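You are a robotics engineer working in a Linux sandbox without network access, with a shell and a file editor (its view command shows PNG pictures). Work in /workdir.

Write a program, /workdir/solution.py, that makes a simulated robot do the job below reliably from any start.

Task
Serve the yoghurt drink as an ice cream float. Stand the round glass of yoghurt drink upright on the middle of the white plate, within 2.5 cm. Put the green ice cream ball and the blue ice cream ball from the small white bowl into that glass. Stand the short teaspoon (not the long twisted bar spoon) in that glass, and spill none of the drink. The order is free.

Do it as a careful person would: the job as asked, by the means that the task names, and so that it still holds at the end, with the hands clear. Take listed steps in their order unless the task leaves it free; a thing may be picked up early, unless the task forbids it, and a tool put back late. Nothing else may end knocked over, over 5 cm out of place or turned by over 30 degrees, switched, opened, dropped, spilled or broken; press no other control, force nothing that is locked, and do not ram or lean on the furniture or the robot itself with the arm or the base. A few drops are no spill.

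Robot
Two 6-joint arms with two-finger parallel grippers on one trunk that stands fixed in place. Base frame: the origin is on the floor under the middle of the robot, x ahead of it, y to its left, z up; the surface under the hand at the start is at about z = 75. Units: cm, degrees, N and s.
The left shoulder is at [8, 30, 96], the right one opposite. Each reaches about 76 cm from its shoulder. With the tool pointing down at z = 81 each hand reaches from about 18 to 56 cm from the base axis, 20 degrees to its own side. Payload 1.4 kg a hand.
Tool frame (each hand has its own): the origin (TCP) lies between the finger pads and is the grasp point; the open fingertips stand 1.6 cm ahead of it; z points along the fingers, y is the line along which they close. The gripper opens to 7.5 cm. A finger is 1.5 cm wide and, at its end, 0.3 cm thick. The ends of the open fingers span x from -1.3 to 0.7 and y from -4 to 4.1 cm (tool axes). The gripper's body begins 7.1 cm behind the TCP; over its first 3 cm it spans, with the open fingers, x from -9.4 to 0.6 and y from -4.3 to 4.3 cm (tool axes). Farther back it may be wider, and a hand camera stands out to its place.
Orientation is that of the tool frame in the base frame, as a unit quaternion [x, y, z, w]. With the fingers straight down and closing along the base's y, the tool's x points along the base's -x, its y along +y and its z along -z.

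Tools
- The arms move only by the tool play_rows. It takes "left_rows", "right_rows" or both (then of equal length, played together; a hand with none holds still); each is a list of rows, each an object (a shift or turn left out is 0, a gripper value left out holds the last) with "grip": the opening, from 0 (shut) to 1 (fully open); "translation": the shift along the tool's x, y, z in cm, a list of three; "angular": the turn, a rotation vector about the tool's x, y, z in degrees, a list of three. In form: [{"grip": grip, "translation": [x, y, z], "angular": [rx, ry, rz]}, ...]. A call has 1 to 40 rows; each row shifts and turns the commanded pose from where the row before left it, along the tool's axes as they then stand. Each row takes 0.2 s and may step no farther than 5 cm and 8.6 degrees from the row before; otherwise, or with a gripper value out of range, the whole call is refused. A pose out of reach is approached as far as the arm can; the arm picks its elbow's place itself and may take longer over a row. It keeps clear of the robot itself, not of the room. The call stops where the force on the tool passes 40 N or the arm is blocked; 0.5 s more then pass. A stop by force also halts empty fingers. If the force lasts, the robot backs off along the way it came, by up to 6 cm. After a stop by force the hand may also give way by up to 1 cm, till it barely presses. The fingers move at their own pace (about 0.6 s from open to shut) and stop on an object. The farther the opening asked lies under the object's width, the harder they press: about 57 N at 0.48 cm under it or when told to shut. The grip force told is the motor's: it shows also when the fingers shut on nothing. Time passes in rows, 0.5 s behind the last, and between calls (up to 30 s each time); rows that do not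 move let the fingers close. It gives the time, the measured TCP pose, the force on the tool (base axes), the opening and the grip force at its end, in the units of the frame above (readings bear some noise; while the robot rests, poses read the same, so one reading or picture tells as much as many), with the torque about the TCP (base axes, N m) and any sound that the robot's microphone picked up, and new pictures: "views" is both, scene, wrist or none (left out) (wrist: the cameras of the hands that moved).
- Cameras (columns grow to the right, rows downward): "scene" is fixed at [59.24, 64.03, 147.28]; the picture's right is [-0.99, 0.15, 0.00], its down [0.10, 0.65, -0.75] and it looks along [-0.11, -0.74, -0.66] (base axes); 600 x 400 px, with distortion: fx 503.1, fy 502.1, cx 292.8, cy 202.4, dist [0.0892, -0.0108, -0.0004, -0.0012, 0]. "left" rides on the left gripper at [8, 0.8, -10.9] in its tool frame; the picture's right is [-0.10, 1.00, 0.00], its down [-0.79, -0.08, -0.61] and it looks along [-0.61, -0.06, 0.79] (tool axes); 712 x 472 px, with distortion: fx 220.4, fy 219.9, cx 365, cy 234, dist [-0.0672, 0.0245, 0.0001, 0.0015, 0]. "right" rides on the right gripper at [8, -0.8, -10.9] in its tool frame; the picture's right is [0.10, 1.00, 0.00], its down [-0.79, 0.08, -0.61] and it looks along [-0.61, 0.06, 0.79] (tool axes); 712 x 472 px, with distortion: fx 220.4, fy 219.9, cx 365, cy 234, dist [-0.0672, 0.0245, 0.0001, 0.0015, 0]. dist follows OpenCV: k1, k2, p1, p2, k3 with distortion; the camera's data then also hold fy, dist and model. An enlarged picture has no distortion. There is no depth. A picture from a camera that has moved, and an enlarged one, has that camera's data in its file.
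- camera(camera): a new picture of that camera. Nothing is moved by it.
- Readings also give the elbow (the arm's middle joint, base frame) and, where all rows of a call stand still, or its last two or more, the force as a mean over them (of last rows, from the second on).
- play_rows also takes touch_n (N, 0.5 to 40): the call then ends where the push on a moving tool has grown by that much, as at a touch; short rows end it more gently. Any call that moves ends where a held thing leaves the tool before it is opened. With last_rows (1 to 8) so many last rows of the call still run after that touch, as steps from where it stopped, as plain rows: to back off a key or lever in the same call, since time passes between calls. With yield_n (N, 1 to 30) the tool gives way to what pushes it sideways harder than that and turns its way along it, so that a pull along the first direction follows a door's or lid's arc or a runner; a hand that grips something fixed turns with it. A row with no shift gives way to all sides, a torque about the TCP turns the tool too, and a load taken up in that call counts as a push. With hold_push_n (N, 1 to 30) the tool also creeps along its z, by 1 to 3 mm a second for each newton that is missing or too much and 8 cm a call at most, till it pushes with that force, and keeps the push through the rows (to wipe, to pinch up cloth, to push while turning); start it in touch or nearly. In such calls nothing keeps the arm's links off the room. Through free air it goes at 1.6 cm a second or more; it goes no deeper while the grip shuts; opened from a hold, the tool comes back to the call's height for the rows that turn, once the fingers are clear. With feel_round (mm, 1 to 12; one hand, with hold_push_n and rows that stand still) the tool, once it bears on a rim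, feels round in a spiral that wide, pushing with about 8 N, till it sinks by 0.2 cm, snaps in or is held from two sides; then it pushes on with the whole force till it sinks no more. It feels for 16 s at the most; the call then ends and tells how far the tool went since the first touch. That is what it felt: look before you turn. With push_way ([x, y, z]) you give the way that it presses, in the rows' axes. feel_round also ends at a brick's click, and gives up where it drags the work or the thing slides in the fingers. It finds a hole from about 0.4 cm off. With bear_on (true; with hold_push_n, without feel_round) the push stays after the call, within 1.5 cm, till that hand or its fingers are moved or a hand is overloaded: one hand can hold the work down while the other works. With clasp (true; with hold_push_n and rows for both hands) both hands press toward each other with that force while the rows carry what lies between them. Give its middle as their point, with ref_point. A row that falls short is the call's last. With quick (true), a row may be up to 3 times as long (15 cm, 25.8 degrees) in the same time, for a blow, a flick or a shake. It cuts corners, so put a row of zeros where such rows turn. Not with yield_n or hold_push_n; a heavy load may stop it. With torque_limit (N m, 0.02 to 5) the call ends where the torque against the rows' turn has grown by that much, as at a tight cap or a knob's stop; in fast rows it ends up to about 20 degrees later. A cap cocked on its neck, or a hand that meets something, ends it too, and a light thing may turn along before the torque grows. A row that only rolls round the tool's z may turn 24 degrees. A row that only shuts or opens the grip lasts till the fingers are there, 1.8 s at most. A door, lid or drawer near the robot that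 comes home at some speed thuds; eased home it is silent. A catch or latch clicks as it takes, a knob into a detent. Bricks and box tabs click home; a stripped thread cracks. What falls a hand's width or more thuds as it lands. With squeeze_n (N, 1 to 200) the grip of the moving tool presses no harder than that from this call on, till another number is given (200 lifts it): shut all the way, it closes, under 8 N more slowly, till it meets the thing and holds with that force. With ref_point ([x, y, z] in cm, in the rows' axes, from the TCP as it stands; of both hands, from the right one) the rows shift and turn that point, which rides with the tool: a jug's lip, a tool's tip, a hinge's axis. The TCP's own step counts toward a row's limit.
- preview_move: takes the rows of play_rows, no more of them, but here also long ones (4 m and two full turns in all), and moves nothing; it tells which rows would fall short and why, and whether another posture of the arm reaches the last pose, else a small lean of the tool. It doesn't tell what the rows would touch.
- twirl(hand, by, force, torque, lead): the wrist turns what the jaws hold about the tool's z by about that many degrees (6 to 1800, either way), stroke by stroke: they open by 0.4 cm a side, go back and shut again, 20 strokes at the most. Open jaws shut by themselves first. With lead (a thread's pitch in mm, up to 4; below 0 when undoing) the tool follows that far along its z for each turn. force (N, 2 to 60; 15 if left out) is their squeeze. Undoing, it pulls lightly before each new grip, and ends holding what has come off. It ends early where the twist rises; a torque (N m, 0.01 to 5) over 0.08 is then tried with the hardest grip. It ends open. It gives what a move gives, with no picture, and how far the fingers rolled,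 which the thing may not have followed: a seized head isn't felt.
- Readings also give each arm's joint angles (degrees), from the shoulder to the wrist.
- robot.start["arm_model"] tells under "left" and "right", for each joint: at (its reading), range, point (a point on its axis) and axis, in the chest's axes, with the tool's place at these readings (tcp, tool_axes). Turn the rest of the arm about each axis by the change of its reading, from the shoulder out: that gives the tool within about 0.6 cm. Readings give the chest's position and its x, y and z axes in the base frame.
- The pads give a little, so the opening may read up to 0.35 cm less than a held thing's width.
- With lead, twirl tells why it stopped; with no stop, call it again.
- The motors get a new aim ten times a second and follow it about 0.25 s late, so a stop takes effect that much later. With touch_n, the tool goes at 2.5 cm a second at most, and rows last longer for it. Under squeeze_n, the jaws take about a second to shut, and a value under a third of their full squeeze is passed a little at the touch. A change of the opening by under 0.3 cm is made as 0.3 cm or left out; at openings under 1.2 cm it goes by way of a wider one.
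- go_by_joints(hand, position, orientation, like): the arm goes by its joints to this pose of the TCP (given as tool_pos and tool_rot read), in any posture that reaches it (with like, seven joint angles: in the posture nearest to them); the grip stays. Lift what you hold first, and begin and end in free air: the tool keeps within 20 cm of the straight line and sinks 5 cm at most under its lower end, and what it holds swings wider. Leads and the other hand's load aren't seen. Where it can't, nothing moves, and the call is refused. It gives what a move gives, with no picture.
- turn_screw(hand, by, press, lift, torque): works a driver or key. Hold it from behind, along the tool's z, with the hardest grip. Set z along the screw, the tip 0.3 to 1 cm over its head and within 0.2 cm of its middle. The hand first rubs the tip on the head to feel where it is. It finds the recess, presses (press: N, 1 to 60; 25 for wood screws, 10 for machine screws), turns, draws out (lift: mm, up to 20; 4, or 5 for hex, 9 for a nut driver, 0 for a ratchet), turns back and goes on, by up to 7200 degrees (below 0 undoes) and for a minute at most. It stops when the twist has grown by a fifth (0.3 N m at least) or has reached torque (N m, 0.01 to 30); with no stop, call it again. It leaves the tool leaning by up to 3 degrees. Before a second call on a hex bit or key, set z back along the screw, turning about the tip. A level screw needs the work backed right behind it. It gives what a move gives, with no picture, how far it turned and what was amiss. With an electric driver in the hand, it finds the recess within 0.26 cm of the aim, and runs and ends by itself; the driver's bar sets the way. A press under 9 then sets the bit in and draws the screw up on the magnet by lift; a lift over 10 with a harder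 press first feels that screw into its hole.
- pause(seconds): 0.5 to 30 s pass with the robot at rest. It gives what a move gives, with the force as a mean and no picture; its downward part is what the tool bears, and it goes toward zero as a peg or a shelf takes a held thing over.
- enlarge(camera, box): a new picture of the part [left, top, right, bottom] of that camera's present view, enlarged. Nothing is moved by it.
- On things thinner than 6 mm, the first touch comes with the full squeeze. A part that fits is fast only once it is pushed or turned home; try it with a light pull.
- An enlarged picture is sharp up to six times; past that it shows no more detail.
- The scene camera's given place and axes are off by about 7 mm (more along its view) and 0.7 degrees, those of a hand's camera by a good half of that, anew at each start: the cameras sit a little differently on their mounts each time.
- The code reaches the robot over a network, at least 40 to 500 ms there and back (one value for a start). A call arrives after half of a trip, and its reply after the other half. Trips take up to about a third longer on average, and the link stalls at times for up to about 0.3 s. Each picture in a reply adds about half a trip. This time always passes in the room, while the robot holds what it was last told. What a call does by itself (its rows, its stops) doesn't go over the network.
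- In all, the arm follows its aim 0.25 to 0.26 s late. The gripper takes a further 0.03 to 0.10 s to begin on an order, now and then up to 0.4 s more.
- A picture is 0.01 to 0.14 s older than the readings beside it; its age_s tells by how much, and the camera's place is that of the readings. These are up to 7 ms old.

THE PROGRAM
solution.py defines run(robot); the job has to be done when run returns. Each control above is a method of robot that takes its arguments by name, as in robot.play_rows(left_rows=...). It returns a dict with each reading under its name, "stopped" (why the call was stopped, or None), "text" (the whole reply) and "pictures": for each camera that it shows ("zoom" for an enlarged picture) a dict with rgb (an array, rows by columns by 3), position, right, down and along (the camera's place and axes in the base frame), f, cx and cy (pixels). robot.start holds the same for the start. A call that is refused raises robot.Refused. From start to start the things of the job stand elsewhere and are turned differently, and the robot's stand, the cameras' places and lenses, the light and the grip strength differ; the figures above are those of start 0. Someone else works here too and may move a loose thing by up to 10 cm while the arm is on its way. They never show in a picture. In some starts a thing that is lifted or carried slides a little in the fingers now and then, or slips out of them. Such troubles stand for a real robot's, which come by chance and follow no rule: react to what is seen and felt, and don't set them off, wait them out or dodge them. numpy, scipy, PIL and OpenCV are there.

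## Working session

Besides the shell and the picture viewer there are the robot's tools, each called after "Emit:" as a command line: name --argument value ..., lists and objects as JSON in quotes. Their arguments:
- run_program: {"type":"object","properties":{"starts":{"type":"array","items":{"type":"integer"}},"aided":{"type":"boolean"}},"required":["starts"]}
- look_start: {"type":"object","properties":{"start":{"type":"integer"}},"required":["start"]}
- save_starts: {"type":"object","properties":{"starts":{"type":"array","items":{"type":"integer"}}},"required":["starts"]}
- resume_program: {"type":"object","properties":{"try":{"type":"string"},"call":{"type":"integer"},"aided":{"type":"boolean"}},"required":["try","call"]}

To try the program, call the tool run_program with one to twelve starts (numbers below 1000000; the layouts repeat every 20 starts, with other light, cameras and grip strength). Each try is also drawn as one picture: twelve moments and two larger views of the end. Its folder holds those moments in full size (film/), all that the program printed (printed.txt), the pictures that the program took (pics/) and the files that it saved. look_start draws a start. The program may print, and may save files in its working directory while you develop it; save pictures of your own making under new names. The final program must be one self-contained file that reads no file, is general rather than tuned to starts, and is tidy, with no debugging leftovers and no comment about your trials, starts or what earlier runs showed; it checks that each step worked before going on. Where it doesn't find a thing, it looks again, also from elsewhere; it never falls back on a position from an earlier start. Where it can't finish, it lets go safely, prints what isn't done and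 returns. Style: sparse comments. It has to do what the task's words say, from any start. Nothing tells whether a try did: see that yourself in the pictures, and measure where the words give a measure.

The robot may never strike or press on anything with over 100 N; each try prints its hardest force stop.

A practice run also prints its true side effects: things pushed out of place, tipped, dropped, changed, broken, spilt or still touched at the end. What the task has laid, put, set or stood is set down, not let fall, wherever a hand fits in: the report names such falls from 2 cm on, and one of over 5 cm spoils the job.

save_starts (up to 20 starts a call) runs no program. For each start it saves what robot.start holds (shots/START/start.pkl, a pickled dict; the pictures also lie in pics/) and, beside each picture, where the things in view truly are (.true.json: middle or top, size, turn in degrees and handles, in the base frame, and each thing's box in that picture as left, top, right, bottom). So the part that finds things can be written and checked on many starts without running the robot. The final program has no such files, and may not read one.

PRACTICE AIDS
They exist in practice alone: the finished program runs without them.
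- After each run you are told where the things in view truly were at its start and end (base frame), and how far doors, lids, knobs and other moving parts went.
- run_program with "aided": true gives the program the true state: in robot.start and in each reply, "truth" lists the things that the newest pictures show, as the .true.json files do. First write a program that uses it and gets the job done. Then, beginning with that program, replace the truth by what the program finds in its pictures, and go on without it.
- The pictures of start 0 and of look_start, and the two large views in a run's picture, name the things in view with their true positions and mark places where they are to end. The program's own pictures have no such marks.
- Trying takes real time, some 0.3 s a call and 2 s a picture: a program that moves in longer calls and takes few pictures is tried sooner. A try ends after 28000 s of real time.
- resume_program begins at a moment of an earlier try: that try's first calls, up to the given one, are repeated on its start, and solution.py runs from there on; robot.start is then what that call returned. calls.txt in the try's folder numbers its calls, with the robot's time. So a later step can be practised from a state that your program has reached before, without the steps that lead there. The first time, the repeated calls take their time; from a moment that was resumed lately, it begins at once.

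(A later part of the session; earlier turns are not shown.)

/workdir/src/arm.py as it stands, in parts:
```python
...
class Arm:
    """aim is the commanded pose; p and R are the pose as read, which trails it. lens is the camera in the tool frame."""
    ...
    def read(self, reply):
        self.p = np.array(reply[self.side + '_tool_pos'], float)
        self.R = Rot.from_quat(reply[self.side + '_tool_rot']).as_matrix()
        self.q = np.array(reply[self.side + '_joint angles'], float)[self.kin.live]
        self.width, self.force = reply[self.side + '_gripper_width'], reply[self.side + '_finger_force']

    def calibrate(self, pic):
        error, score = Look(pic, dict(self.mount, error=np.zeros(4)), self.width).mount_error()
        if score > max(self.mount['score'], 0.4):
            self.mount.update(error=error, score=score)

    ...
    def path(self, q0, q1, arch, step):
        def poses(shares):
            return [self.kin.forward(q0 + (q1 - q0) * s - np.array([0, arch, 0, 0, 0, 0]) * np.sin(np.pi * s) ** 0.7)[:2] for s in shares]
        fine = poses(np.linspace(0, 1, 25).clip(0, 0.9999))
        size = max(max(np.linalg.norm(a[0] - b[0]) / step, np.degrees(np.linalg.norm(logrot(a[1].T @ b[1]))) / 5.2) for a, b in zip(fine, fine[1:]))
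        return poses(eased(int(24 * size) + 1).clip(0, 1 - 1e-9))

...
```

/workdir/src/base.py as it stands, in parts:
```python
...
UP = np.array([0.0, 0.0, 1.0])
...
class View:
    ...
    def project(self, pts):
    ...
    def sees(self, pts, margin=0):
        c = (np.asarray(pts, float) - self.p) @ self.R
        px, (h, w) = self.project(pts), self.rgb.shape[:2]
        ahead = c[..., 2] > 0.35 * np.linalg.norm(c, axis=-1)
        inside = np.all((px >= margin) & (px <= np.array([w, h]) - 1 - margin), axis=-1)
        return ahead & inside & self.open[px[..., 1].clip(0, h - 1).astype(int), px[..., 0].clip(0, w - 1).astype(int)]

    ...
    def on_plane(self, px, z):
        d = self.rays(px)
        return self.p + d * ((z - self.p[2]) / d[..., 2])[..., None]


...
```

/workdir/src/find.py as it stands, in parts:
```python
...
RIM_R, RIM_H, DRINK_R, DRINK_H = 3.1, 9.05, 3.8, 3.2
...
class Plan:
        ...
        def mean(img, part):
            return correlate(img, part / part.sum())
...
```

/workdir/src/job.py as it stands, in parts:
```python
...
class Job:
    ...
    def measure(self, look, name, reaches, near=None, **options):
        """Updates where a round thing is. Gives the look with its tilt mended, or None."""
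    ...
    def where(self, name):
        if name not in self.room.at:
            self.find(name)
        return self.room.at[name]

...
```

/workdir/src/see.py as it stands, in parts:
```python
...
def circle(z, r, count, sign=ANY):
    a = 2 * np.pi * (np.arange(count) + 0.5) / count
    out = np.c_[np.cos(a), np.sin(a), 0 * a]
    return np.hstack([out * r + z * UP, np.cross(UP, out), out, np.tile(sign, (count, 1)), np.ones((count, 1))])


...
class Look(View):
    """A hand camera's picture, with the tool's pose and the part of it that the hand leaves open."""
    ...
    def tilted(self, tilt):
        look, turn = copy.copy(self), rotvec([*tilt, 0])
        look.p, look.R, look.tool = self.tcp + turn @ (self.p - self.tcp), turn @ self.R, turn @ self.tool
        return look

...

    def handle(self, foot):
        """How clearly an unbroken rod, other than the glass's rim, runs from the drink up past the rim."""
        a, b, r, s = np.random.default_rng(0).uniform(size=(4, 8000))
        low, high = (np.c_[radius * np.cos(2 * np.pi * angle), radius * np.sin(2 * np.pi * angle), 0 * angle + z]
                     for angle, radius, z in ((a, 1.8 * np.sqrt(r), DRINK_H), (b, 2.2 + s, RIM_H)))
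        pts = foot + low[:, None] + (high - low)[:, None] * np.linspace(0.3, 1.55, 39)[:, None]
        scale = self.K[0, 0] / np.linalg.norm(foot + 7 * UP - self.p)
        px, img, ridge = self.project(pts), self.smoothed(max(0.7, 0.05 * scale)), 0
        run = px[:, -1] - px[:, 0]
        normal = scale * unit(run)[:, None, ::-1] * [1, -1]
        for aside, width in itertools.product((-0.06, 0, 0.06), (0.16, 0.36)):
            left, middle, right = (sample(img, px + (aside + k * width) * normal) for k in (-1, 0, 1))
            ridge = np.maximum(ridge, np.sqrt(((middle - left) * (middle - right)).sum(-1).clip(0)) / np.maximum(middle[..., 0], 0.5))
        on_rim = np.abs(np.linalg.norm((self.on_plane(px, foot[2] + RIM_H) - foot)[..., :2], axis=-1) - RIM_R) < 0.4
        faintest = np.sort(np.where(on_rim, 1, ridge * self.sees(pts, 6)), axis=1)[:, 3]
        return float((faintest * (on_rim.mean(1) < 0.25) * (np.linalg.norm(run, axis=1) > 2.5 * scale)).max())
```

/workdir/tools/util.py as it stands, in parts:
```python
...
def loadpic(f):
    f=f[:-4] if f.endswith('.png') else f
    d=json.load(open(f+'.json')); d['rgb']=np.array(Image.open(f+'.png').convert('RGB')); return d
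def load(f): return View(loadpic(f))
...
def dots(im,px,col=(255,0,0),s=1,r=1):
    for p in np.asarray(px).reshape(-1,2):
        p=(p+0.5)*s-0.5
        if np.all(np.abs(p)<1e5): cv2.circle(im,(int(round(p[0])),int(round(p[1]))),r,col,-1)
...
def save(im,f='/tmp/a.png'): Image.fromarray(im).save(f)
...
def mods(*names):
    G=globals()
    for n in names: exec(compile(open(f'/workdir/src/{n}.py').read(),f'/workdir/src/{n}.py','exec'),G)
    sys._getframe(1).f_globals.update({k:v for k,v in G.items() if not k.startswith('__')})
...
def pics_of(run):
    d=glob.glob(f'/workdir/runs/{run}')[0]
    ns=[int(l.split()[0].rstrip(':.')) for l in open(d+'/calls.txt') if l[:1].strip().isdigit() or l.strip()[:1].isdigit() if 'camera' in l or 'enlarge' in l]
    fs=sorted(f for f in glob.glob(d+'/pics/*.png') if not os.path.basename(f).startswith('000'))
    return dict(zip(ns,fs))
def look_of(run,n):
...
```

Emit:
run_program --starts '[100,101,102,103,104,105,106,107,108,109]' --aided false

```text
start 100: the program ran to its end; ended at 326 s after 209 calls; force stops 0; side effects: none; picture: runs/039_start100/film.png
truly, at the start (base frame, cm): round glass middle [70.2, -5.9, 79.6], turned -90.0 degrees; side plate middle [34.6, 2.8, 76.0], turned 99.0 degrees; green ice cream ball middle [33.0, -26.0, 76.7], turned -90.0 degrees; blue ice cream ball middle [35.0, -22.0, 76.7], turned -90.0 degrees; teaspoon middle [36.2, 20.2, 75.7], turned 24.0 degrees; glass top [70.2, -5.9, 75.4], turned -90.0 degrees; mug middle [42.0, 34.5, 79.7], turned 110.0 degrees; small bowl middle [34.0, -24.0, 77.3], turned -90.0 degrees; tall glass middle [44.0, 45.0, 82.5], turned -90.0 degrees; paper straw middle [42.3, 53.1, 85.8], turned -84.0 degrees; paper straw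 middle [43.5, 53.5, 85.8], turned -50.0 degrees; paper straw middle [44.3, 54.1, 85.8], turned -37.0 degrees; paper straw middle [44.7, 54.8, 85.8], turned -26.0 degrees; paper straw middle [39.5, 58.0, 85.8], turned 145.0 degrees; paper straw middle [45.0, 55.7, 85.8], turned -14.0 degrees; paper straw middle [40.2, 58.6, 85.8], turned 134.0 degrees
truly, at the end (base frame, cm): round glass middle [33.9, 2.6, 80.2], turned -60.0 degrees; side plate middle [34.6, 2.8, 76.0], turned 99.0 degrees; green ice cream ball middle [33.9, 0.1, 78.6], turned -127.0 degrees; teaspoon middle [34.5, 2.0, 82.0], turned 130.0 degrees; bar spoon middle [38.0, -50.0, 75.4], turned -90.0 degrees; mug middle [42.0, 34.5, 79.7], turned 110.0 degrees; small bowl middle [33.9, -24.0, 77.3], turned -91.0 degrees; window handle middle [9.6, -79.9, 128.7], turned to 0.0 degrees (shut 0.0, open 90.0)
truly, parts that move: syrup pump slides from 0 (shut) to 13 (open) mm: -0 at the start, -0 to -0 on the way, -0 at the end; cold key of the frother slides from 0 (shut) to 2 (open) mm: -0 at the start, -0 to -0 on the way, -0 at the end; window handle turns from 0 (shut) to 90 (open) degrees: 0 at the start, 0 to 0 on the way, 0 at the end

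start 101: the program ran to its end; ended at 304 s after 200 calls; force stops 0; side effects: none; picture: runs/039_start101/film.png
truly, at the start (base frame, cm): round glass middle [70.2, -10.9, 79.6], turned -90.0 degrees; side plate middle [39.3, -7.4, 76.0], turned 88.0 degrees; green ice cream ball middle [33.0, -31.0, 76.7], turned -90.0 degrees; blue ice cream ball middle [35.0, -27.0, 76.7], turned -90.0 degrees; teaspoon middle [40.9, 9.7, 75.7], turned -74.0 degrees; mug middle [42.0, 29.5, 79.7], turned 110.0 degrees; paper straw middle [42.3, 48.1, 85.8], turned -84.0 degrees; tall glass middle [44.0, 40.0, 82.5], turned -90.0 degrees; paper straw middle [43.5, 48.5, 85.8], turned -50.0 degrees; paper straw middle [44.3, 49.1, 85.8], turned -37.0 degrees; small bowl middle [34.0, -29.0, 77.3], turned -90.0 degrees; paper straw middle [44.7, 49.8, 85.8], turned -26.0 degrees; paper straw middle [39.5, 53.0, 85.8], turned 145.0 degrees; paper straw middle [45.0, 50.7, 85.8], turned -14.0 degrees; paper straw middle [40.2, 53.6, 85.8], turned 134.0 degrees; paper straw middle [44.8, 52.1, 85.8], turned 15.0 degrees
truly, at the end (base frame, cm): round glass middle [39.0, -7.3, 80.2], turned -72.0 degrees; side plate middle [39.3, -7.4, 76.0], turned 88.0 degrees; blue ice cream ball middle [40.8, -5.7, 78.6], turned -125.0 degrees; teaspoon middle [39.9, -7.1, 82.0], turned -149.0 degrees; glass top [39.0, -7.3, 76.0], turned -72.0 degrees; paper straw middle [39.5, 53.0, 85.8], turned 145.0 degrees; paper straw middle [40.2, 53.6, 85.8], turned 134.0 degrees; paper straw middle [42.3, 48.1, 85.8], turned -84.0 degrees; paper straw middle [43.5, 48.5, 85.8], turned -50.0 degrees; paper straw middle [44.2, 53.2, 85.8], turned 48.0 degrees; paper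 straw middle [44.3, 49.1, 85.8], turned -37.0 degrees; paper straw middle [44.7, 49.8, 85.8], turned -26.0 degrees; paper straw middle [45.0, 50.7, 85.8], turned -14.0 degrees; pint glass middle [42.0, 51.1, 82.5], turned -90.0 degrees; bar spoon middle [38.0, -55.0, 75.4], turned -90.0 degrees; tall glass middle [44.0, 40.0, 82.5], turned -90.0 degrees
truly, parts that move: kitchen scale tare button slides from 0 (shut) to 2 (open) mm: -0 at the start, -0 to -0 on the way, -0 at the end; syrup pump slides from 0 (shut) to 13 (open) mm: -0 at the start, -0 to -0 on the way, -0 at the end; cold key of the frother slides from 0 (shut) to 2 (open) mm: -0 at the start, -0 to -0 on the way, -0 at the end

start 102: the program ran to its end; ended at 304 s after 199 calls; force stops 0; side effects: none; picture: runs/039_start102/film.png
truly, at the start (base frame, cm): round glass middle [70.2, -5.9, 79.6], turned -90.0 degrees; side plate middle [26.8, -4.8, 76.0], turned -89.0 degrees; green ice cream ball middle [33.0, -26.0, 76.7], turned -90.0 degrees; blue ice cream ball middle [35.0, -22.0, 76.7], turned -90.0 degrees; teaspoon middle [42.2, 17.7, 75.7], turned 167.0 degrees; glass top [70.2, -5.9, 75.4], turned -90.0 degrees; small bowl middle [34.0, -24.0, 77.3], turned -90.0 degrees; mug middle [42.0, 34.5, 79.7], turned 110.0 degrees; tall glass middle [44.0, 45.0, 82.5], turned -90.0 degrees; paper straw middle [42.3, 53.1, 85.8], turned -84.0 degrees; paper straw middle [43.5, 53.5, 85.8], turned -50.0 degrees; paper straw middle [44.3, 54.1, 85.8], turned -37.0 degrees; paper straw middle [44.7, 54.8, 85.8], turned -26.0 degrees; paper straw middle [39.5, 58.0, 85.8], turned 145.0 degrees; paper straw middle [45.0, 55.7, 85.8], turned -14.0 degrees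; paper straw middle [40.2, 58.6, 85.8], turned 134.0 degrees
truly, at the end (base frame, cm): round glass middle [26.8, -4.2, 80.2], turned -35.0 degrees; side plate middle [26.8, -4.8, 76.0], turned -89.0 degrees; green ice cream ball middle [29.2, -4.0, 78.6], turned -47.0 degrees; blue ice cream ball middle [26.3, -6.6, 78.6], turned -70.0 degrees; teaspoon middle [27.0, -5.0, 82.0], turned 109.0 degrees; bar spoon middle [38.0, -50.0, 75.4], turned -90.0 degrees; mug middle [42.0, 34.5, 79.7], turned 110.0 degrees; small bowl middle [34.0, -24.0, 77.3], turned -90.0 degrees; window handle middle [9.6, -79.9, 128.7], turned to 0.0 degrees (shut 0.0, open 90.0)
truly, parts that move: syrup pump slides from 0 (shut) to 13 (open) mm: -0 at the start, -0 to -0 on the way, -0 at the end; cold key of the frother slides from 0 (shut) to 2 (open) mm: -0 at the start, -0 to -0 on the way, -0 at the end; window handle turns from 0 (shut) to 90 (open) degrees: 0 at the start, 0 to 0 on the way, 0 at the end

start 103: the program ran to its end; ended at 341 s after 188 calls; force stops 0; side effects: none; picture: runs/039_start103/film.png
truly, at the start (base frame, cm): round glass middle [75.2, -5.9, 79.6], turned -90.0 degrees; side plate middle [37.0, -3.1, 76.0], turned -155.0 degrees; green ice cream ball middle [38.0, -26.0, 76.7], turned -90.0 degrees; blue ice cream ball middle [40.0, -22.0, 76.7], turned -90.0 degrees; teaspoon middle [33.9, 23.6, 75.7], turned -167.0 degrees; glass top [75.2, -5.9, 75.4], turned -90.0 degrees; small bowl middle [39.0, -24.0, 77.3], turned -90.0 degrees; mug middle [47.0, 34.5, 79.7], turned 110.0 degrees; tall glass middle [49.0, 45.0, 82.5], turned -90.0 degrees; paper straw middle [47.3, 53.1, 85.8], turned -84.0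 degrees; paper straw middle [48.5, 53.5, 85.8], turned -50.0 degrees; paper straw middle [49.3, 54.1, 85.8], turned -37.0 degrees; paper straw middle [44.5, 58.0, 85.8], turned 145.0 degrees; paper straw middle [49.7, 54.8, 85.8], turned -26.0 degrees; paper straw middle [45.2, 58.6, 85.8], turned 134.0 degrees; paper straw middle [50.0, 55.7, 85.8], turned -14.0 degrees
truly, at the end (base frame, cm): round glass middle [37.0, -3.0, 80.2], turned -74.0 degrees; side plate middle [37.0, -3.1, 76.0], turned -155.0 degrees; green ice cream ball middle [38.8, -4.7, 78.6], turned -129.0 degrees; teaspoon middle [37.3, -3.9, 82.0], turned 129.0 degrees; bar spoon middle [43.0, -50.0, 75.4], turned -90.0 degrees; mug middle [47.0, 34.5, 79.7], turned 110.0 degrees; small bowl middle [39.0, -23.9, 77.3], turned -90.0 degrees
truly, parts that move: window handle turns from 0 (shut) to 90 (open) degrees: 0 at the start, 0 to 0 on the way, 0 at the end

start 104: the program ran to its end; ended at 279 s after 143 calls; force stops 0; side effects: none; picture: runs/039_start104/film.png
truly, at the start (base frame, cm): round glass middle [70.2, -5.9, 79.6], turned -90.0 degrees; side plate middle [44.4, -6.0, 76.0], turned 84.0 degrees; green ice cream ball middle [33.0, -26.0, 76.7], turned -90.0 degrees; blue ice cream ball middle [35.0, -22.0, 76.7], turned -90.0 degrees; teaspoon middle [25.3, 13.3, 75.7], turned -161.0 degrees; glass top [70.2, -5.9, 75.4], turned -90.0 degrees; mug middle [42.0, 34.5, 79.7], turned 110.0 degrees; small bowl middle [34.0, -24.0, 77.3], turned -90.0 degrees; tall glass middle [44.0, 45.0, 82.5], turned -90.0 degrees; paper straw middle [42.3, 53.1, 85.8], turned -84.0 degrees; paper straw middle [43.5, 53.5, 85.8], turned -50.0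 degrees; paper straw middle [44.3, 54.1, 85.8], turned -37.0 degrees; paper straw middle [44.7, 54.8, 85.8], turned -26.0 degrees; paper straw middle [39.5, 58.0, 85.8], turned 145.0 degrees; paper straw middle [45.0, 55.7, 85.8], turned -14.0 degrees; paper straw middle [40.2, 58.6, 85.8], turned 134.0 degrees
truly, at the end (base frame, cm): round glass middle [44.4, -6.0, 80.2], turned -89.0 degrees; side plate middle [44.4, -6.0, 76.0], turned 84.0 degrees; green ice cream ball middle [46.6, -5.2, 78.6], turned -114.0 degrees; blue ice cream ball middle [44.1, -5.8, 78.6], turned -80.0 degrees; teaspoon middle [25.1, 14.3, 75.7], turned -160.0 degrees; glass top [44.4, -6.0, 76.0], turned -89.0 degrees; pint glass middle [42.0, 56.1, 82.5], turned -90.0 degrees; tall glass middle [44.0, 45.0, 82.5], turned -90.0 degrees; bar spoon middle [38.0, -50.0, 75.4], turned -90.0 degrees; mug middle [42.0, 34.5, 79.7], turned 110.0 degrees; small bowl middle [34.0, -24.0, 77.3], turned -90.0 degrees; milk carton middle [58.5, 55.0, 86.6], turned -78.0 degrees; kitchen scale middle [47.5, 69.5, 75.9], turned -90.0 degrees
truly, parts that move: window handle turns from 0 (shut) to 90 (open) degrees: 0 at the start, 0 to 0 on the way, 0 at the end
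the teaspoon is not there yet: the left arm halted: stopped in row 9 (left hand): the held thing left the tool; the commanded pose is now the measured one

start 105: the program ran to its end; ended at 272 s after 169 calls; force stops 0; side effects: none; picture: runs/039_start105/film.png
truly, at the start (base frame, cm): round glass middle [70.2, -5.9, 79.6], turned -90.0 degrees; side plate middle [47.7, -2.7, 76.0], turned 10.0 degrees; green ice cream ball middle [33.0, -26.0, 76.7], turned -90.0 degrees; blue ice cream ball middle [35.0, -22.0, 76.7], turned -90.0 degrees; teaspoon middle [31.4, 21.7, 75.7], turned -84.0 degrees; glass top [70.2, -5.9, 75.4], turned -90.0 degrees; mug middle [42.0, 34.5, 79.7], turned 110.0 degrees; small bowl middle [34.0, -24.0, 77.3], turned -90.0 degrees; tall glass middle [44.0, 45.0, 82.5], turned -90.0 degrees; paper straw middle [42.3, 53.1, 85.8], turned -84.0 degrees; paper straw middle [43.5, 53.5, 85.8], turned -50.0 degrees; paper straw middle [44.3, 54.1, 85.8], turned -37.0 degrees; paper straw middle [44.7, 54.8, 85.8], turned -26.0 degrees; paper straw middle [39.5, 58.0, 85.8], turned 145.0 degrees; paper straw middle [45.0, 55.7, 85.8], turned -14.0 degrees; opened yoghurt bottle middle [56.5, 25.0, 79.9], turned 80.0 degrees
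truly, at the end (base frame, cm): round glass middle [47.4, -2.6, 80.2], turned -76.0 degrees; side plate middle [47.7, -2.7, 76.0], turned 10.0 degrees; green ice cream ball middle [49.8, -2.2, 78.6], turned -123.0 degrees; teaspoon middle [48.1, -3.0, 82.0], turned 144.0 degrees; paper straw middle [39.5, 58.0, 85.8], turned 145.0 degrees; paper straw middle [40.2, 58.6, 85.8], turned 134.0 degrees; paper straw middle [42.3, 53.1, 85.8], turned -84.0 degrees; paper straw middle [43.5, 53.5, 85.8], turned -50.0 degrees; paper straw middle [44.3, 54.1, 85.8], turned -37.0 degrees; paper straw middle [44.7, 54.8, 85.8], turned -26.0 degrees; paper straw middle [45.0, 55.7, 85.8], turned -14.0 degrees; paper straw middle [44.8, 57.1, 85.8], turned 15.0 degrees; pint glass middle [42.0, 56.1, 82.5], turned -90.0 degrees; bar spoon middle [38.0, -50.0, 75.4], turned -90.0 degrees; tall glass middle [44.0, 45.0, 82.5], turned -90.0 degrees; mug middle [42.0, 34.5, 79.7], turned 110.0 degrees
truly, parts that move: syrup pump slides from 0 (shut) to 13 (open) mm: -0 at the start, -0 to -0 on the way, -0 at the end

start 106: the program ran to its end; ended at 271 s after 168 calls; force stops 0; side effects: none; picture: runs/039_start106/film.png
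truly, at the start (base frame, cm): round glass middle [70.2, 4.1, 79.6], turned -90.0 degrees; side plate middle [25.7, 3.1, 76.0], turned -83.0 degrees; green ice cream ball middle [33.0, -16.0, 76.7], turned -90.0 degrees; blue ice cream ball middle [35.0, -12.0, 76.7], turned -90.0 degrees; teaspoon middle [36.7, 25.5, 75.7], turned 106.0 degrees; glass top [70.2, 4.1, 75.4], turned -90.0 degrees; small bowl middle [34.0, -14.0, 77.3], turned -90.0 degrees; bar spoon middle [38.0, -40.0, 75.4], turned -90.0 degrees; mug middle [42.0, 44.5, 79.7], turned 110.0 degrees
truly, at the end (base frame, cm): round glass middle [25.6, 2.9, 80.2], turned -151.0 degrees; side plate middle [25.7, 3.1, 76.0], turned -83.0 degrees; green ice cream ball middle [27.3, 1.3, 78.6], turned -110.0 degrees; teaspoon middle [25.6, 2.0, 82.0], turned 91.0 degrees; paper straw middle [42.2, 63.1, 85.8], turned -84.0 degrees; paper straw middle [39.5, 68.0, 85.8], turned 145.0 degrees; paper straw middle [43.5, 63.5, 85.8], turned -50.0 degrees; paper straw middle [40.2, 68.6, 85.8], turned 134.0 degrees; paper straw middle [44.2, 64.1, 85.8], turned -37.0 degrees; tall glass middle [44.0, 55.0, 82.5], turned -90.0 degrees; paper straw middle [44.7, 64.9, 85.8], turned -26.0 degrees; mug middle [42.0, 44.5, 79.7], turned 110.0 degrees; paper straw middle [45.0, 65.7, 85.8], turned -14.0 degrees; paper straw middle [44.8, 67.1, 85.8], turned 15.0 degrees; pint glass middle [41.9, 66.1, 82.5], turned -90.0 degrees; bar spoon middle [38.0, -40.0, 75.4], turned -90.0 degrees
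truly, parts that move: window handle turns from 0 (shut) to 90 (open) degrees: 0 at the start, 0 to 0 on the way, 0 at the end; syrup pump slides from 0 (shut) to 13 (open) mm: -0 at the start, -0 to -0 on the way, -0 at the end

start 107: the program ran to its end; ended at 297 s after 183 calls; force stops 0; side effects: none; picture: runs/039_start107/film.png
truly, at the start (base frame, cm): round glass middle [75.2, -5.9, 79.6], turned -90.0 degrees; side plate middle [41.7, -7.0, 76.0], turned 13.0 degrees; green ice cream ball middle [38.0, -26.0, 76.7], turned -90.0 degrees; blue ice cream ball middle [40.0, -22.0, 76.7], turned -90.0 degrees; teaspoon middle [43.7, 13.6, 75.7], turned -61.0 degrees; glass top [75.2, -5.9, 75.4], turned -90.0 degrees; mug middle [47.0, 34.5, 79.7], turned 110.0 degrees; tall glass middle [49.0, 45.0, 82.5], turned -90.0 degrees; opened yoghurt bottle middle [61.5, 25.0, 79.9], turned 80.0 degrees; paper straw middle [47.3, 53.1, 85.8], turned -84.0 degrees; paper straw middle [48.5, 53.5, 85.8], turned -50.0 degrees; paper straw middle [49.3, 54.1, 85.8], turned -37.0 degrees; paper straw middle [49.7, 54.8, 85.8], turned -26.0 degrees; paper straw middle [50.0, 55.7, 85.8], turned -14.0 degrees; pint glass middle [47.0, 56.1, 82.5], turned -90.0 degrees; paper straw middle [44.5, 58.0, 85.8], turned 145.0 degrees
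truly, at the end (base frame, cm): round glass middle [41.9, -6.7, 80.2], turned -76.0 degrees; side plate middle [41.7, -7.0, 76.0], turned 13.0 degrees; green ice cream ball middle [44.2, -7.5, 78.6], turned -123.0 degrees; blue ice cream ball middle [41.7, -8.3, 78.6], turned -74.0 degrees; teaspoon middle [42.6, -7.4, 81.9], turned 131.0 degrees; paper straw middle [44.5, 58.0, 85.8], turned 145.0 degrees; paper straw middle [45.2, 58.6, 85.8], turned 134.0 degrees; paper straw middle [47.3, 53.1, 85.8], turned -84.0 degrees; paper straw middle [48.5, 53.5, 85.8], turned -50.0 degrees; paper straw middle [49.3, 54.1, 85.8], turned -37.0 degrees; paper straw middle [49.7, 54.8, 85.8], turned -26.0 degrees; pint glass middle [47.0, 56.1, 82.5], turned -90.0 degrees; tall glass middle [49.0, 45.0, 82.5], turned -90.0 degrees; bar spoon middle [43.0, -50.0, 75.4], turned -90.0 degrees; mug middle [47.0, 34.5, 79.7], turned 110.0 degrees; small bowl middle [39.0, -24.0, 77.3], turned -90.0 degrees
truly, parts that move: syrup pump slides from 0 (shut) to 13 (open) mm: -0 at the start, -0 to -0 on the way, -0 at the end; window handle turns from 0 (shut) to 90 (open) degrees: 0 at the start, 0 to 0 on the way, 0 at the end

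start 108: the program ran to its end; ended at 270 s after 166 calls; force stops 0; side effects: none; picture: runs/039_start108/film.png
truly, at the start (base frame, cm): round glass middle [70.2, -15.9, 79.6], turned -90.0 degrees; side plate middle [31.1, -16.3, 76.0], turned 92.0 degrees; green ice cream ball middle [33.0, -36.0, 76.7], turned -90.0 degrees; blue ice cream ball middle [35.0, -32.0, 76.7], turned -90.0 degrees; teaspoon middle [29.4, 15.6, 75.7], turned -85.0 degrees; glass top [70.2, -15.9, 75.4], turned -90.0 degrees; paper straw middle [42.3, 43.1, 85.8], turned -84.0 degrees; paper straw middle [43.5, 43.5, 85.8], turned -50.0 degrees; paper straw middle [44.2, 44.1, 85.8], turned -37.0 degrees; paper straw middle [39.5, 48.0, 85.8], turned 145.0 degrees; tall glass middle [44.0, 35.0, 82.5], turned -90.0 degrees; paper straw middle [44.7, 44.8, 85.8], turned -26.0 degrees; paper straw middle [40.2, 48.6, 85.8], turned 134.0 degrees; small bowl middle [34.0, -34.0, 77.3], turned -90.0 degrees; paper straw middle [45.0, 45.7, 85.8], turned -14.0 degrees; mug middle [42.0, 24.5, 79.7], turned 110.0 degrees
truly, at the end (base frame, cm): round glass middle [30.6, -16.3, 80.2], turned -49.0 degrees; side plate middle [31.1, -16.3, 76.0], turned 92.0 degrees; green ice cream ball middle [32.1, -15.9, 78.6], turned -116.0 degrees; blue ice cream ball middle [29.2, -17.0, 78.6], turned -100.0 degrees; teaspoon middle [29.7, -14.0, 82.9], turned -65.0 degrees; glass top [30.6, -16.3, 76.0], turned -49.0 degrees; small bowl middle [34.0, -34.0, 77.3], turned -90.0 degrees; bar spoon middle [38.0, -60.0, 75.4], turned -90.0 degrees; mug middle [42.0, 24.5, 79.7], turned 110.0 degrees
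truly, parts that move: kitchen scale tare button slides from 0 (shut) to 2 (open) mm: -0 at the start, -0 to -0 on the way, -0 at the end

start 109: the program ran to its end; ended at 325 s after 175 calls; force stops 0; side effects: none; picture: runs/039_start109/film.png
truly, at the start (base frame, cm): round glass middle [71.5, 34.9, 79.6], turned -45.0 degrees; side plate middle [46.5, 14.2, 76.0], turned -161.0 degrees; green ice cream ball middle [59.4, -5.7, 76.7], turned -45.0 degrees; blue ice cream ball middle [58.0, -1.4, 76.7], turned -45.0 degrees; teaspoon middle [24.7, 15.3, 75.7], turned -130.0 degrees; glass top [71.5, 34.9, 75.4], turned -45.0 degrees; mug middle [23.0, 43.5, 79.7], turned 155.0 degrees; opened yoghurt bottle middle [40.0, 47.0, 79.9], turned 125.0 degrees; small bowl middle [58.7, -3.5, 77.3], turned -45.0 degrees; tall glass middle [17.0, 52.3, 82.5], turned -45.0 degrees; crumpled foil lid middle [47.3, 44.8, 75.3], turned 7.0 degrees; paper straw middle [4.6, 58.3, 85.8], turned -170.0 degrees; pint glass middle [7.7, 58.7, 82.5], turned -45.0 degrees; paper straw middle [4.6, 59.2, 85.8], turned 179.0 degrees; syrup pump middle [51.1, 64.5, 95.9], slid to -0.0 (shut 0.0, open 1.3); foil lid of the white yoghurt bottle middle [65.0, 45.2, 84.6]
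truly, at the end (base frame, cm): round glass middle [46.1, 14.5, 80.2], turned -74.0 degrees; side plate middle [46.5, 14.2, 76.0], turned -160.0 degrees; green ice cream ball middle [46.2, 12.0, 78.6], turned -28.0 degrees; teaspoon middle [46.9, 14.4, 82.0], turned 169.0 degrees; paper straw middle [10.6, 58.0, 85.8], turned -5.0 degrees; paper straw middle [10.0, 56.8, 85.8], turned -39.0 degrees; paper straw middle [10.7, 58.9, 85.8], turned 8.0 degrees; tall glass middle [17.0, 52.3, 82.5], turned -45.0 degrees; paper straw middle [10.5, 59.8, 85.8], turned 19.0 degrees; paper straw middle [9.0, 61.5, 85.8], turned 60.0 degrees; milk carton middle [20.2, 69.6, 86.6], turned -33.0 degrees; mug middle [23.0, 43.5, 79.7], turned 155.0 degrees; paper straw middle [7.7, 61.8, 85.8], turned 93.0 degrees; paper straw middle [4.6, 58.3, 85.8], turned -170.0 degrees; paper straw middle [4.6, 59.2, 85.8], turned 179.0 degrees; pint glass middle [7.7, 58.7, 82.5], turned -45.0 degrees
truly, parts that move: syrup pump slides from 0 (shut) to 13 (open) mm: -0 at the start, -0 to -0 on the way, -0 at the end; cold key of the frother slides from 0 (shut) to 2 (open) mm: -0 at the start, -0 to -0 on the way, -0 at the end
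```

```bash
cd /workdir; tail -12 runs/039_start104/calls.txt; ls runs/039_start104/pics | tail -14; cat tools/show.py; cat tools/util.py
```

```text
132 248.2 s play_rows
133 252.3 s play_rows
134 252.7 s camera
135 254.1 s enlarge
136 257.5 s play_rows
137 262.0 s play_rows
138 266.1 s play_rows
139 269.1 s play_rows
140 269.6 s camera
141 270.9 s enlarge
142 274.6 s play_rows
143 278.7 s play_rows
141_left.json
141_left.png
143_left.json
143_left.png
146_left.json
146_left.png
165_left.json
165_left.png
166_zoom.json
166_zoom.png
173_right.json
173_right.png
174_zoom.json
174_zoom.png
# show.py cols scale run:n,n,n ...   (draws fit outlines)
import sys; sys.path.insert(0,'/workdir/tools')
from util import *
cols,sc=int(sys.argv[1]),float(sys.argv[2]); ims=[]
for a in sys.argv[3:]:
    run,ns=a.split(':'); run=run.replace('_','_start'); P=pics_of(run)
    try: F=pickle.load(open(f'/workdir/runs/{run}/fits.pkl','rb'))
    except Exception: F=[]
    for n in ns.split(','):
        raw=n.endswith('r'); n=int(n.rstrip('r'))
        im=np.array(Image.open(P[n]).convert('RGB')); im=cv2.resize(im,None,fx=sc,fy=sc,interpolation=cv2.INTER_AREA if sc<1 else cv2.INTER_CUBIC)
        for f in F:
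            if f['n']==n and not raw: dots(im,f['px'][::2 if len(f['px'])>40 else 1],(255,0,0) if f['score']>0.45 else (0,0,255),s=sc,r=1)
        c=np.zeros((int(472*sc),int(712*sc),3),np.uint8); h,w=min(im.shape[0],c.shape[0]),min(im.shape[1],c.shape[1]); c[:h,:w]=im[:h,:w]
        cv2.putText(c,f'{run[:3]}/{run[9:]} #{n}',(4,14),0,0.45,(255,255,0),1); ims.append(c)
while len(ims)%cols: ims.append(ims[0]*0)
save(np.vstack([np.hstack(ims[i:i+cols]) for i in range(0,len(ims),cols)]))
import sys,json,pickle,glob,os
sys.path.insert(0,'/workdir/src')
import numpy as np,cv2
from PIL import Image
from base import *
np.set_printoptions(precision=2,suppress=True,linewidth=180)
def loadpic(f):
    f=f[:-4] if f.endswith('.png') else f
    d=json.load(open(f+'.json')); d['rgb']=np.array(Image.open(f+'.png').convert('RGB')); return d
def load(f): return View(loadpic(f))
def draw(im,px,col=(255,0,0),s=1,closed=False):
    px=(np.asarray(px)+0.5)*s-0.5
    cv2.polylines(im,[np.round(px*16).astype(np.int32).reshape(-1,1,2)],closed,col,1,cv2.LINE_AA,4)
def dots(im,px,col=(255,0,0),s=1,r=1):
    for p in np.asarray(px).reshape(-1,2):
        p=(p+0.5)*s-0.5
        if np.all(np.abs(p)<1e5): cv2.circle(im,(int(round(p[0])),int(round(p[1]))),r,col,-1)
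def big(im,s): return cv2.resize(im,None,fx=s,fy=s,interpolation=cv2.INTER_CUBIC)
def save(im,f='/tmp/a.png'): Image.fromarray(im).save(f)
def circ(c,r,n=90):
    a=np.linspace(0,2*np.pi,n); return np.c_[c[0]+r*np.cos(a),c[1]+r*np.sin(a),np.full(n,c[2])]
def mods(*names):
    G=globals()
    for n in names: exec(compile(open(f'/workdir/src/{n}.py').read(),f'/workdir/src/{n}.py','exec'),G)
    sys._getframe(1).f_globals.update({k:v for k,v in G.items() if not k.startswith('__')})
def truth(s):
    T={}
    for c in ('scene','left','right'):
        for t in json.load(open(f'/workdir/shots/{s}/pics/000_{c}.true.json'))['things']: T.setdefault(t['name'],t)
    return T
def pics_of(run):
    d=glob.glob(f'/workdir/runs/{run}')[0]
    ns=[int(l.split()[0].rstrip(':.')) for l in open(d+'/calls.txt') if l[:1].strip().isdigit() or l.strip()[:1].isdigit() if 'camera' in l or 'enlarge' in l]
    fs=sorted(f for f in glob.glob(d+'/pics/*.png') if not os.path.basename(f).startswith('000'))
    return dict(zip(ns,fs))
def look_of(run,n):
    run=run.replace('_','_start') if 'start' not in run else run
    F=[f for f in pickle.load(open(f'/workdir/runs/{run}/fits.pkl','rb')) if f['n']==n]; f=F[0]
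    L=Look.__new__(Look); View.__init__(L,loadpic(pics_of(run)[n]))
    L.p,L.R,L.tool,L.tcp,L.width=f['p'],f['R'],f['tool'],f['tcp'],f['width']
    L.blurs={}
    h,w=f.get('shape',(472,712)); L.open=np.unpackbits(f['open'])[:h*w].reshape(h,w).astype(bool)
    return L,F
```

```bash
cd /workdir; python3 tools/show.py 2 0.9 039_104:134,135,140,141
```

```text
(no output)
```

View /tmp/a.png

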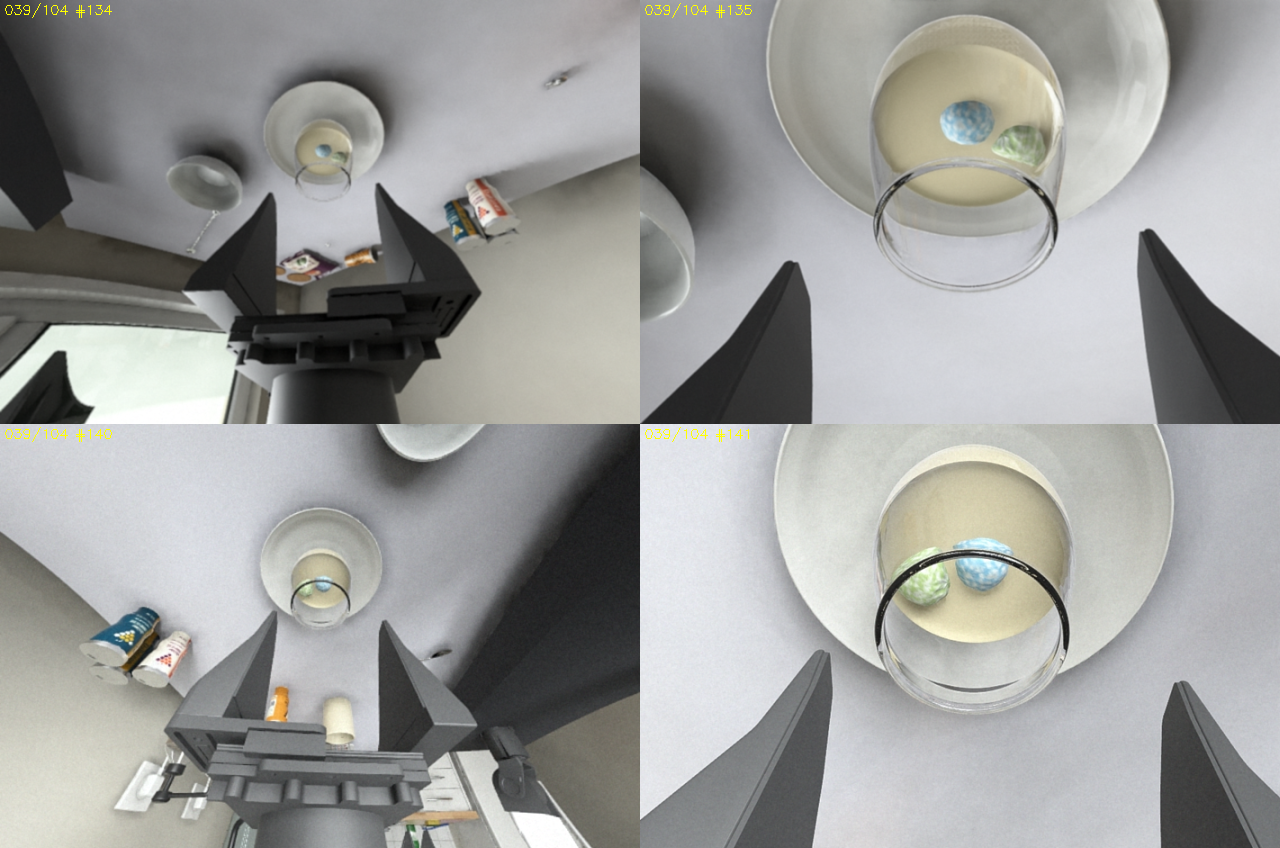

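```bash
cd /workdir; cat > /tmp/h1.py <<'E'
import sys; sys.path.insert(0,'/workdir/tools')
from util import *
mods('base','find','fit','see','arm','room')
import types
def log(*a): pass
log_fit=log
run='039_start104'; P=pics_of(run)
def mount_of(side):
    pic=loadpic(f'runs/{run}/pics/000_{side}.png') if os.path.exists(f'runs/{run}/pics/000_{side}.png') else None
    return pic
S=pickle.load(open('shots/44/start.pkl','rb'))
rob=types.SimpleNamespace(start=S)
for side,n in (('left',134),('right',140)):
    arm=Arm(rob,side); arm.mount.update(error=np.zeros(4),score=0); arm.width=7.5
    pic=loadpic(P[n]); arm.calibrate(pic); L=Look(pic,arm.mount,7.5)
    foot,tilt,score=L.measure(glass_outline,np.array([44.4,-6,76.]),2.0)
    Z=Look(loadpic(P[n+1]),arm.mount,7.5).tilted(tilt)
    print(side,foot,np.degrees(tilt),score,Z.handle(foot))
    pickle.dump((Z,foot),open(f'/tmp/z104_{n}.pkl','wb')) if 0 else None
    im=Z.rgb.copy(); dots(im,Z.project(foot+circle(RIM_H,RIM_R,60)[:,:3])); save(im,f'/tmp/z{n}.png')
E
python3 /tmp/h1.py; grep -h "handle" runs/03[468]*/moves.txt | awk '{print $4,$5}' | sort -k2,2 -k1,1n | tr '\n' ';'
```

```text
left [44.   -6.45 76.29] [1.52 2.79] 0.712235229108394 0.008758161216974258
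right [44.23 -5.77 76.26] [-3.03  1.87] 0.6751909379432446 0.16098685562610626
0.0 False;0.0 False;0.0 False;0.0 False;0.0 False;0.0 False;0.0 False;0.01 False;0.01 False;0.01 False;0.01 False;0.01 False;0.01 False;0.01 False;0.01 False;0.01 False;0.01 False;0.02 False;0.03 False;0.04 False;0.04 False;0.04 False;0.05 False;0.07 False;0.08 False;0.08 False;0.09 False;0.15 True;0.16 True;0.19 True;0.21 True;0.21 True;0.22 True;0.24 True;0.26 True;0.28 True;0.36 True;0.37 True;0.39 True;0.44 True;0.47 True;0.49 True;0.5 True;0.52 True;0.53 True;0.65 True;1.0 True;
```

```bash
cd /workdir; cat > /tmp/h2.py <<'E'
import sys; sys.path.insert(0,'/workdir/tools')
from util import *
mods('base','find','fit','see','arm','room')
import types
def log(*a): pass
D=[]
for f in sorted(glob.glob('runs/02[7]*/fits.pkl')+glob.glob('runs/03[468]*/fits.pkl')):
    run=f.split('/')[1]
    for e in pickle.load(open(f,'rb')):
        if e['name']=='near':
            L,_=look_of(run,e['n']); t=e['truth']['spoon']; g=e['truth']['glass']
            inside=t['centre'][2]>80 and np.hypot(*(np.array(t['centre'])-g['centre'])[:2])<4
            D.append((run,e['n'],{k:v for k,v in L.__dict__.items()},e['foot'],inside))
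S=pickle.load(open('shots/44/start.pkl','rb')); rob=types.SimpleNamespace(start=S)
plate={100:(33.9,2.6),101:(39,-7.3),102:(26.8,-4.2),103:(37,-3),104:(44.4,-6),105:(47.4,-2.6),106:(25.6,2.9),107:(41.9,-6.7),108:(30.6,-16.3),109:(46.1,14.5)}
for s,xy in plate.items():
    run=f'039_start{s}'; P=pics_of(run)
    for n,f in P.items():
        if 'zoom' in f:
            side=P[n-1].split('_')[-1][:-4]
            arm=Arm(rob,side); arm.mount.update(error=np.zeros(4),score=0); arm.width=7.5
            pic=loadpic(P[n-1]); arm.calibrate(pic); L=Look(pic,arm.mount,7.5)
            foot,tilt,score=L.measure(glass_outline,np.array([*xy,76.]),2.0)
            Z=Look(loadpic(f),arm.mount,7.5).tilted(tilt); Z.blurs={}
            D.append((run,n,dict(Z.__dict__),foot,s!=104))
for d in D: d[2].pop('debug',None)
pickle.dump(D,open('/tmp/near.pkl','wb')); print(len(D),sum(d[4] for d in D))
E
python3 /tmp/h2.py
cat > /tmp/h3.py <<'E'
import sys,re; sys.path.insert(0,'/workdir/tools')
from util import *
mods('base','find','fit','see')
import inspect,textwrap
src=open('src/see.py').read(); body=src[src.index('    def handle(self'):]
body=textwrap.dedent(body).replace('return float((','value = ((').replace(').max())','))\n    return float(value.max()), px[value.argmax()]')
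exec(body)
R=[]
for run,n,d,foot,inside in pickle.load(open('/tmp/near.pkl','rb')):
    L=Look.__new__(Look); L.__dict__.update(d); L.blurs={}
    v,px=handle(L,foot); R.append((v,inside,run,n,L,foot,px))
neg=sorted([r for r in R if not r[1]],key=lambda r:-r[0]); pos=sorted([r for r in R if r[1]],key=lambda r:r[0])
print('neg',[round(r[0],2) for r in neg]); print('pos',[round(r[0],2) for r in pos])
ims=[]
for v,inside,run,n,L,foot,px in neg[:6]+pos[:6]:
    im=L.rgb.copy(); dots(im,px[::2],r=2); c=L.project(foot+7*UP).astype(int); im=cv2.copyMakeBorder(im,200,200,200,200,0)[c[1]:c[1]+400,c[0]:c[0]+400]
    im=cv2.resize(im,(300,300),interpolation=cv2.INTER_AREA); cv2.putText(im,f'{run} {n} {v:.2f}',(4,14),0,0.45,(255,0,0),1); ims.append(im)
save(np.vstack([np.hstack(ims[i:i+4]) for i in (0,4,8)]))
E
python3 /tmp/h3.py
```

```text
71 36
neg [0.16, 0.09, 0.08, 0.08, 0.07, 0.05, 0.04, 0.04, 0.04, 0.03, 0.03, 0.03, 0.03, 0.02, 0.01, 0.01, 0.01, 0.01, 0.01, 0.01, 0.01, 0.01, 0.01, 0.01, 0.01, 0.01, 0.0, 0.0, 0.0, 0.0, 0.0, 0.0, 0.0, 0.0, 0.0]
pos [0.04, 0.15, 0.16, 0.16, 0.19, 0.19, 0.21, 0.21, 0.21, 0.22, 0.23, 0.23, 0.24, 0.26, 0.28, 0.28, 0.29, 0.36, 0.37, 0.39, 0.39, 0.44, 0.44, 0.47, 0.49, 0.5, 0.52, 0.52, 0.52, 0.53, 0.53, 0.58, 0.65, 0.65, 0.88, 1.0]
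```

View /tmp/a.png

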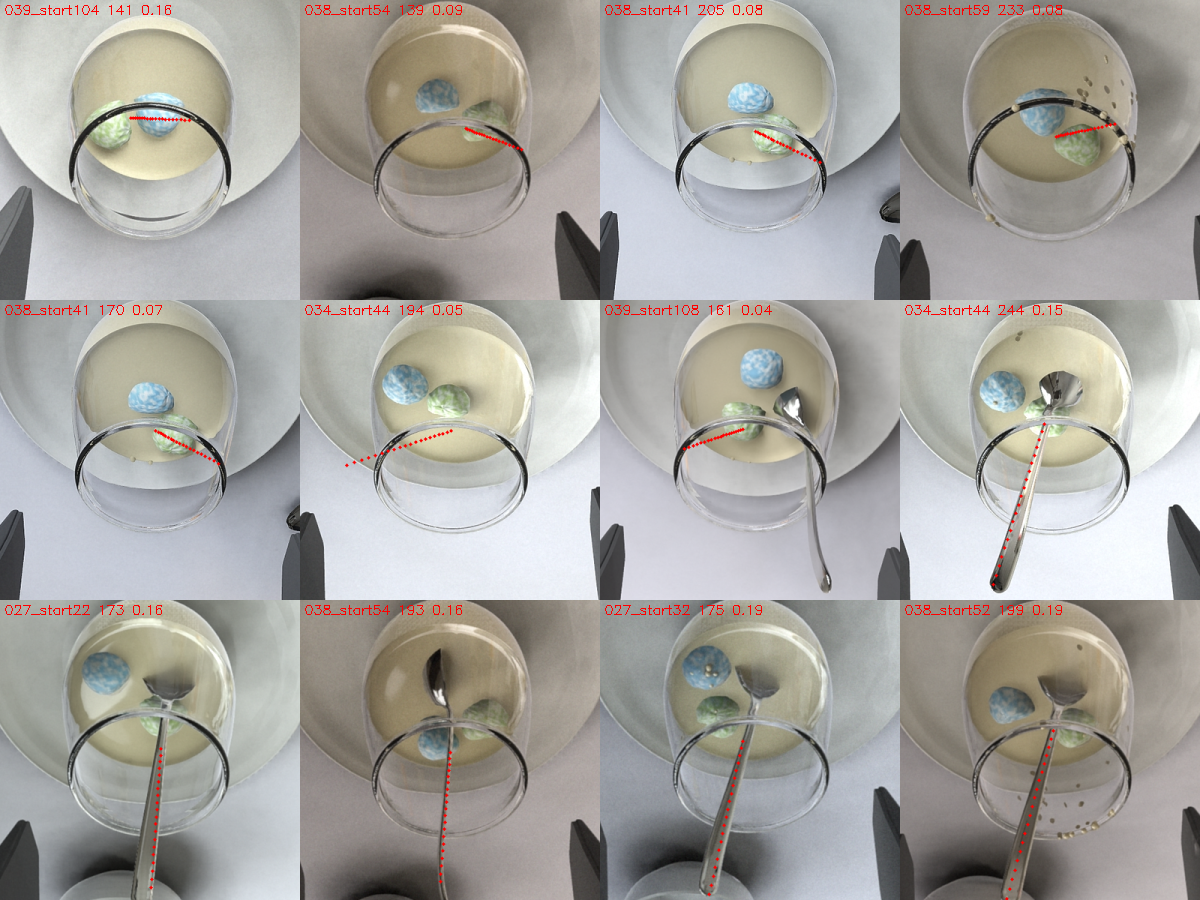

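```bash
cd /workdir; python3 - <<'E'
s=open('src/see.py').read()
old=s[s.index("        on_rim = np.abs("):]
new='''        radius = np.linalg.norm((self.on_plane(px, foot[2] + RIM_H) - foot)[..., :2], axis=-1)
        on_rim, sticks_out = np.abs(radius - RIM_R) < 0.4, (radius[:, -1] > RIM_R + 1.2) & (np.linalg.norm(run, axis=1) > 4.5 * scale)
        faintest = np.sort(np.where(on_rim, 1, ridge * self.sees(pts, 6)), axis=1)[:, 3]
        return float((faintest * (on_rim.mean(1) < 0.4) * sticks_out).max())
'''
s=s.replace(old,new).replace("((a, 1.8 * np.sqrt(r), DRINK_H)","((a, 2.3 * np.sqrt(r), DRINK_H)").replace("size=(4, 8000)","size=(4, 12000)")
open('src/see.py','w').write(s)
E
python3 /tmp/h3.py
```

```text
neg [0.04, 0.04, 0.04, 0.03, 0.03, 0.03, 0.03, 0.02, 0.02, 0.02, 0.02, 0.01, 0.01, 0.01, 0.01, 0.01, 0.01, 0.01, 0.01, 0.01, 0.01, 0.01, 0.01, 0.01, 0.01, 0.01, 0.01, 0.0, 0.0, 0.0, 0.0, 0.0, 0.0, 0.0, 0.0]
pos [0.16, 0.17, 0.17, 0.19, 0.19, 0.2, 0.2, 0.2, 0.21, 0.21, 0.21, 0.23, 0.25, 0.25, 0.25, 0.31, 0.33, 0.34, 0.37, 0.38, 0.4, 0.41, 0.42, 0.44, 0.44, 0.46, 0.47, 0.5, 0.53, 0.54, 0.54, 0.54, 0.61, 0.61, 0.92, 1.0]
```

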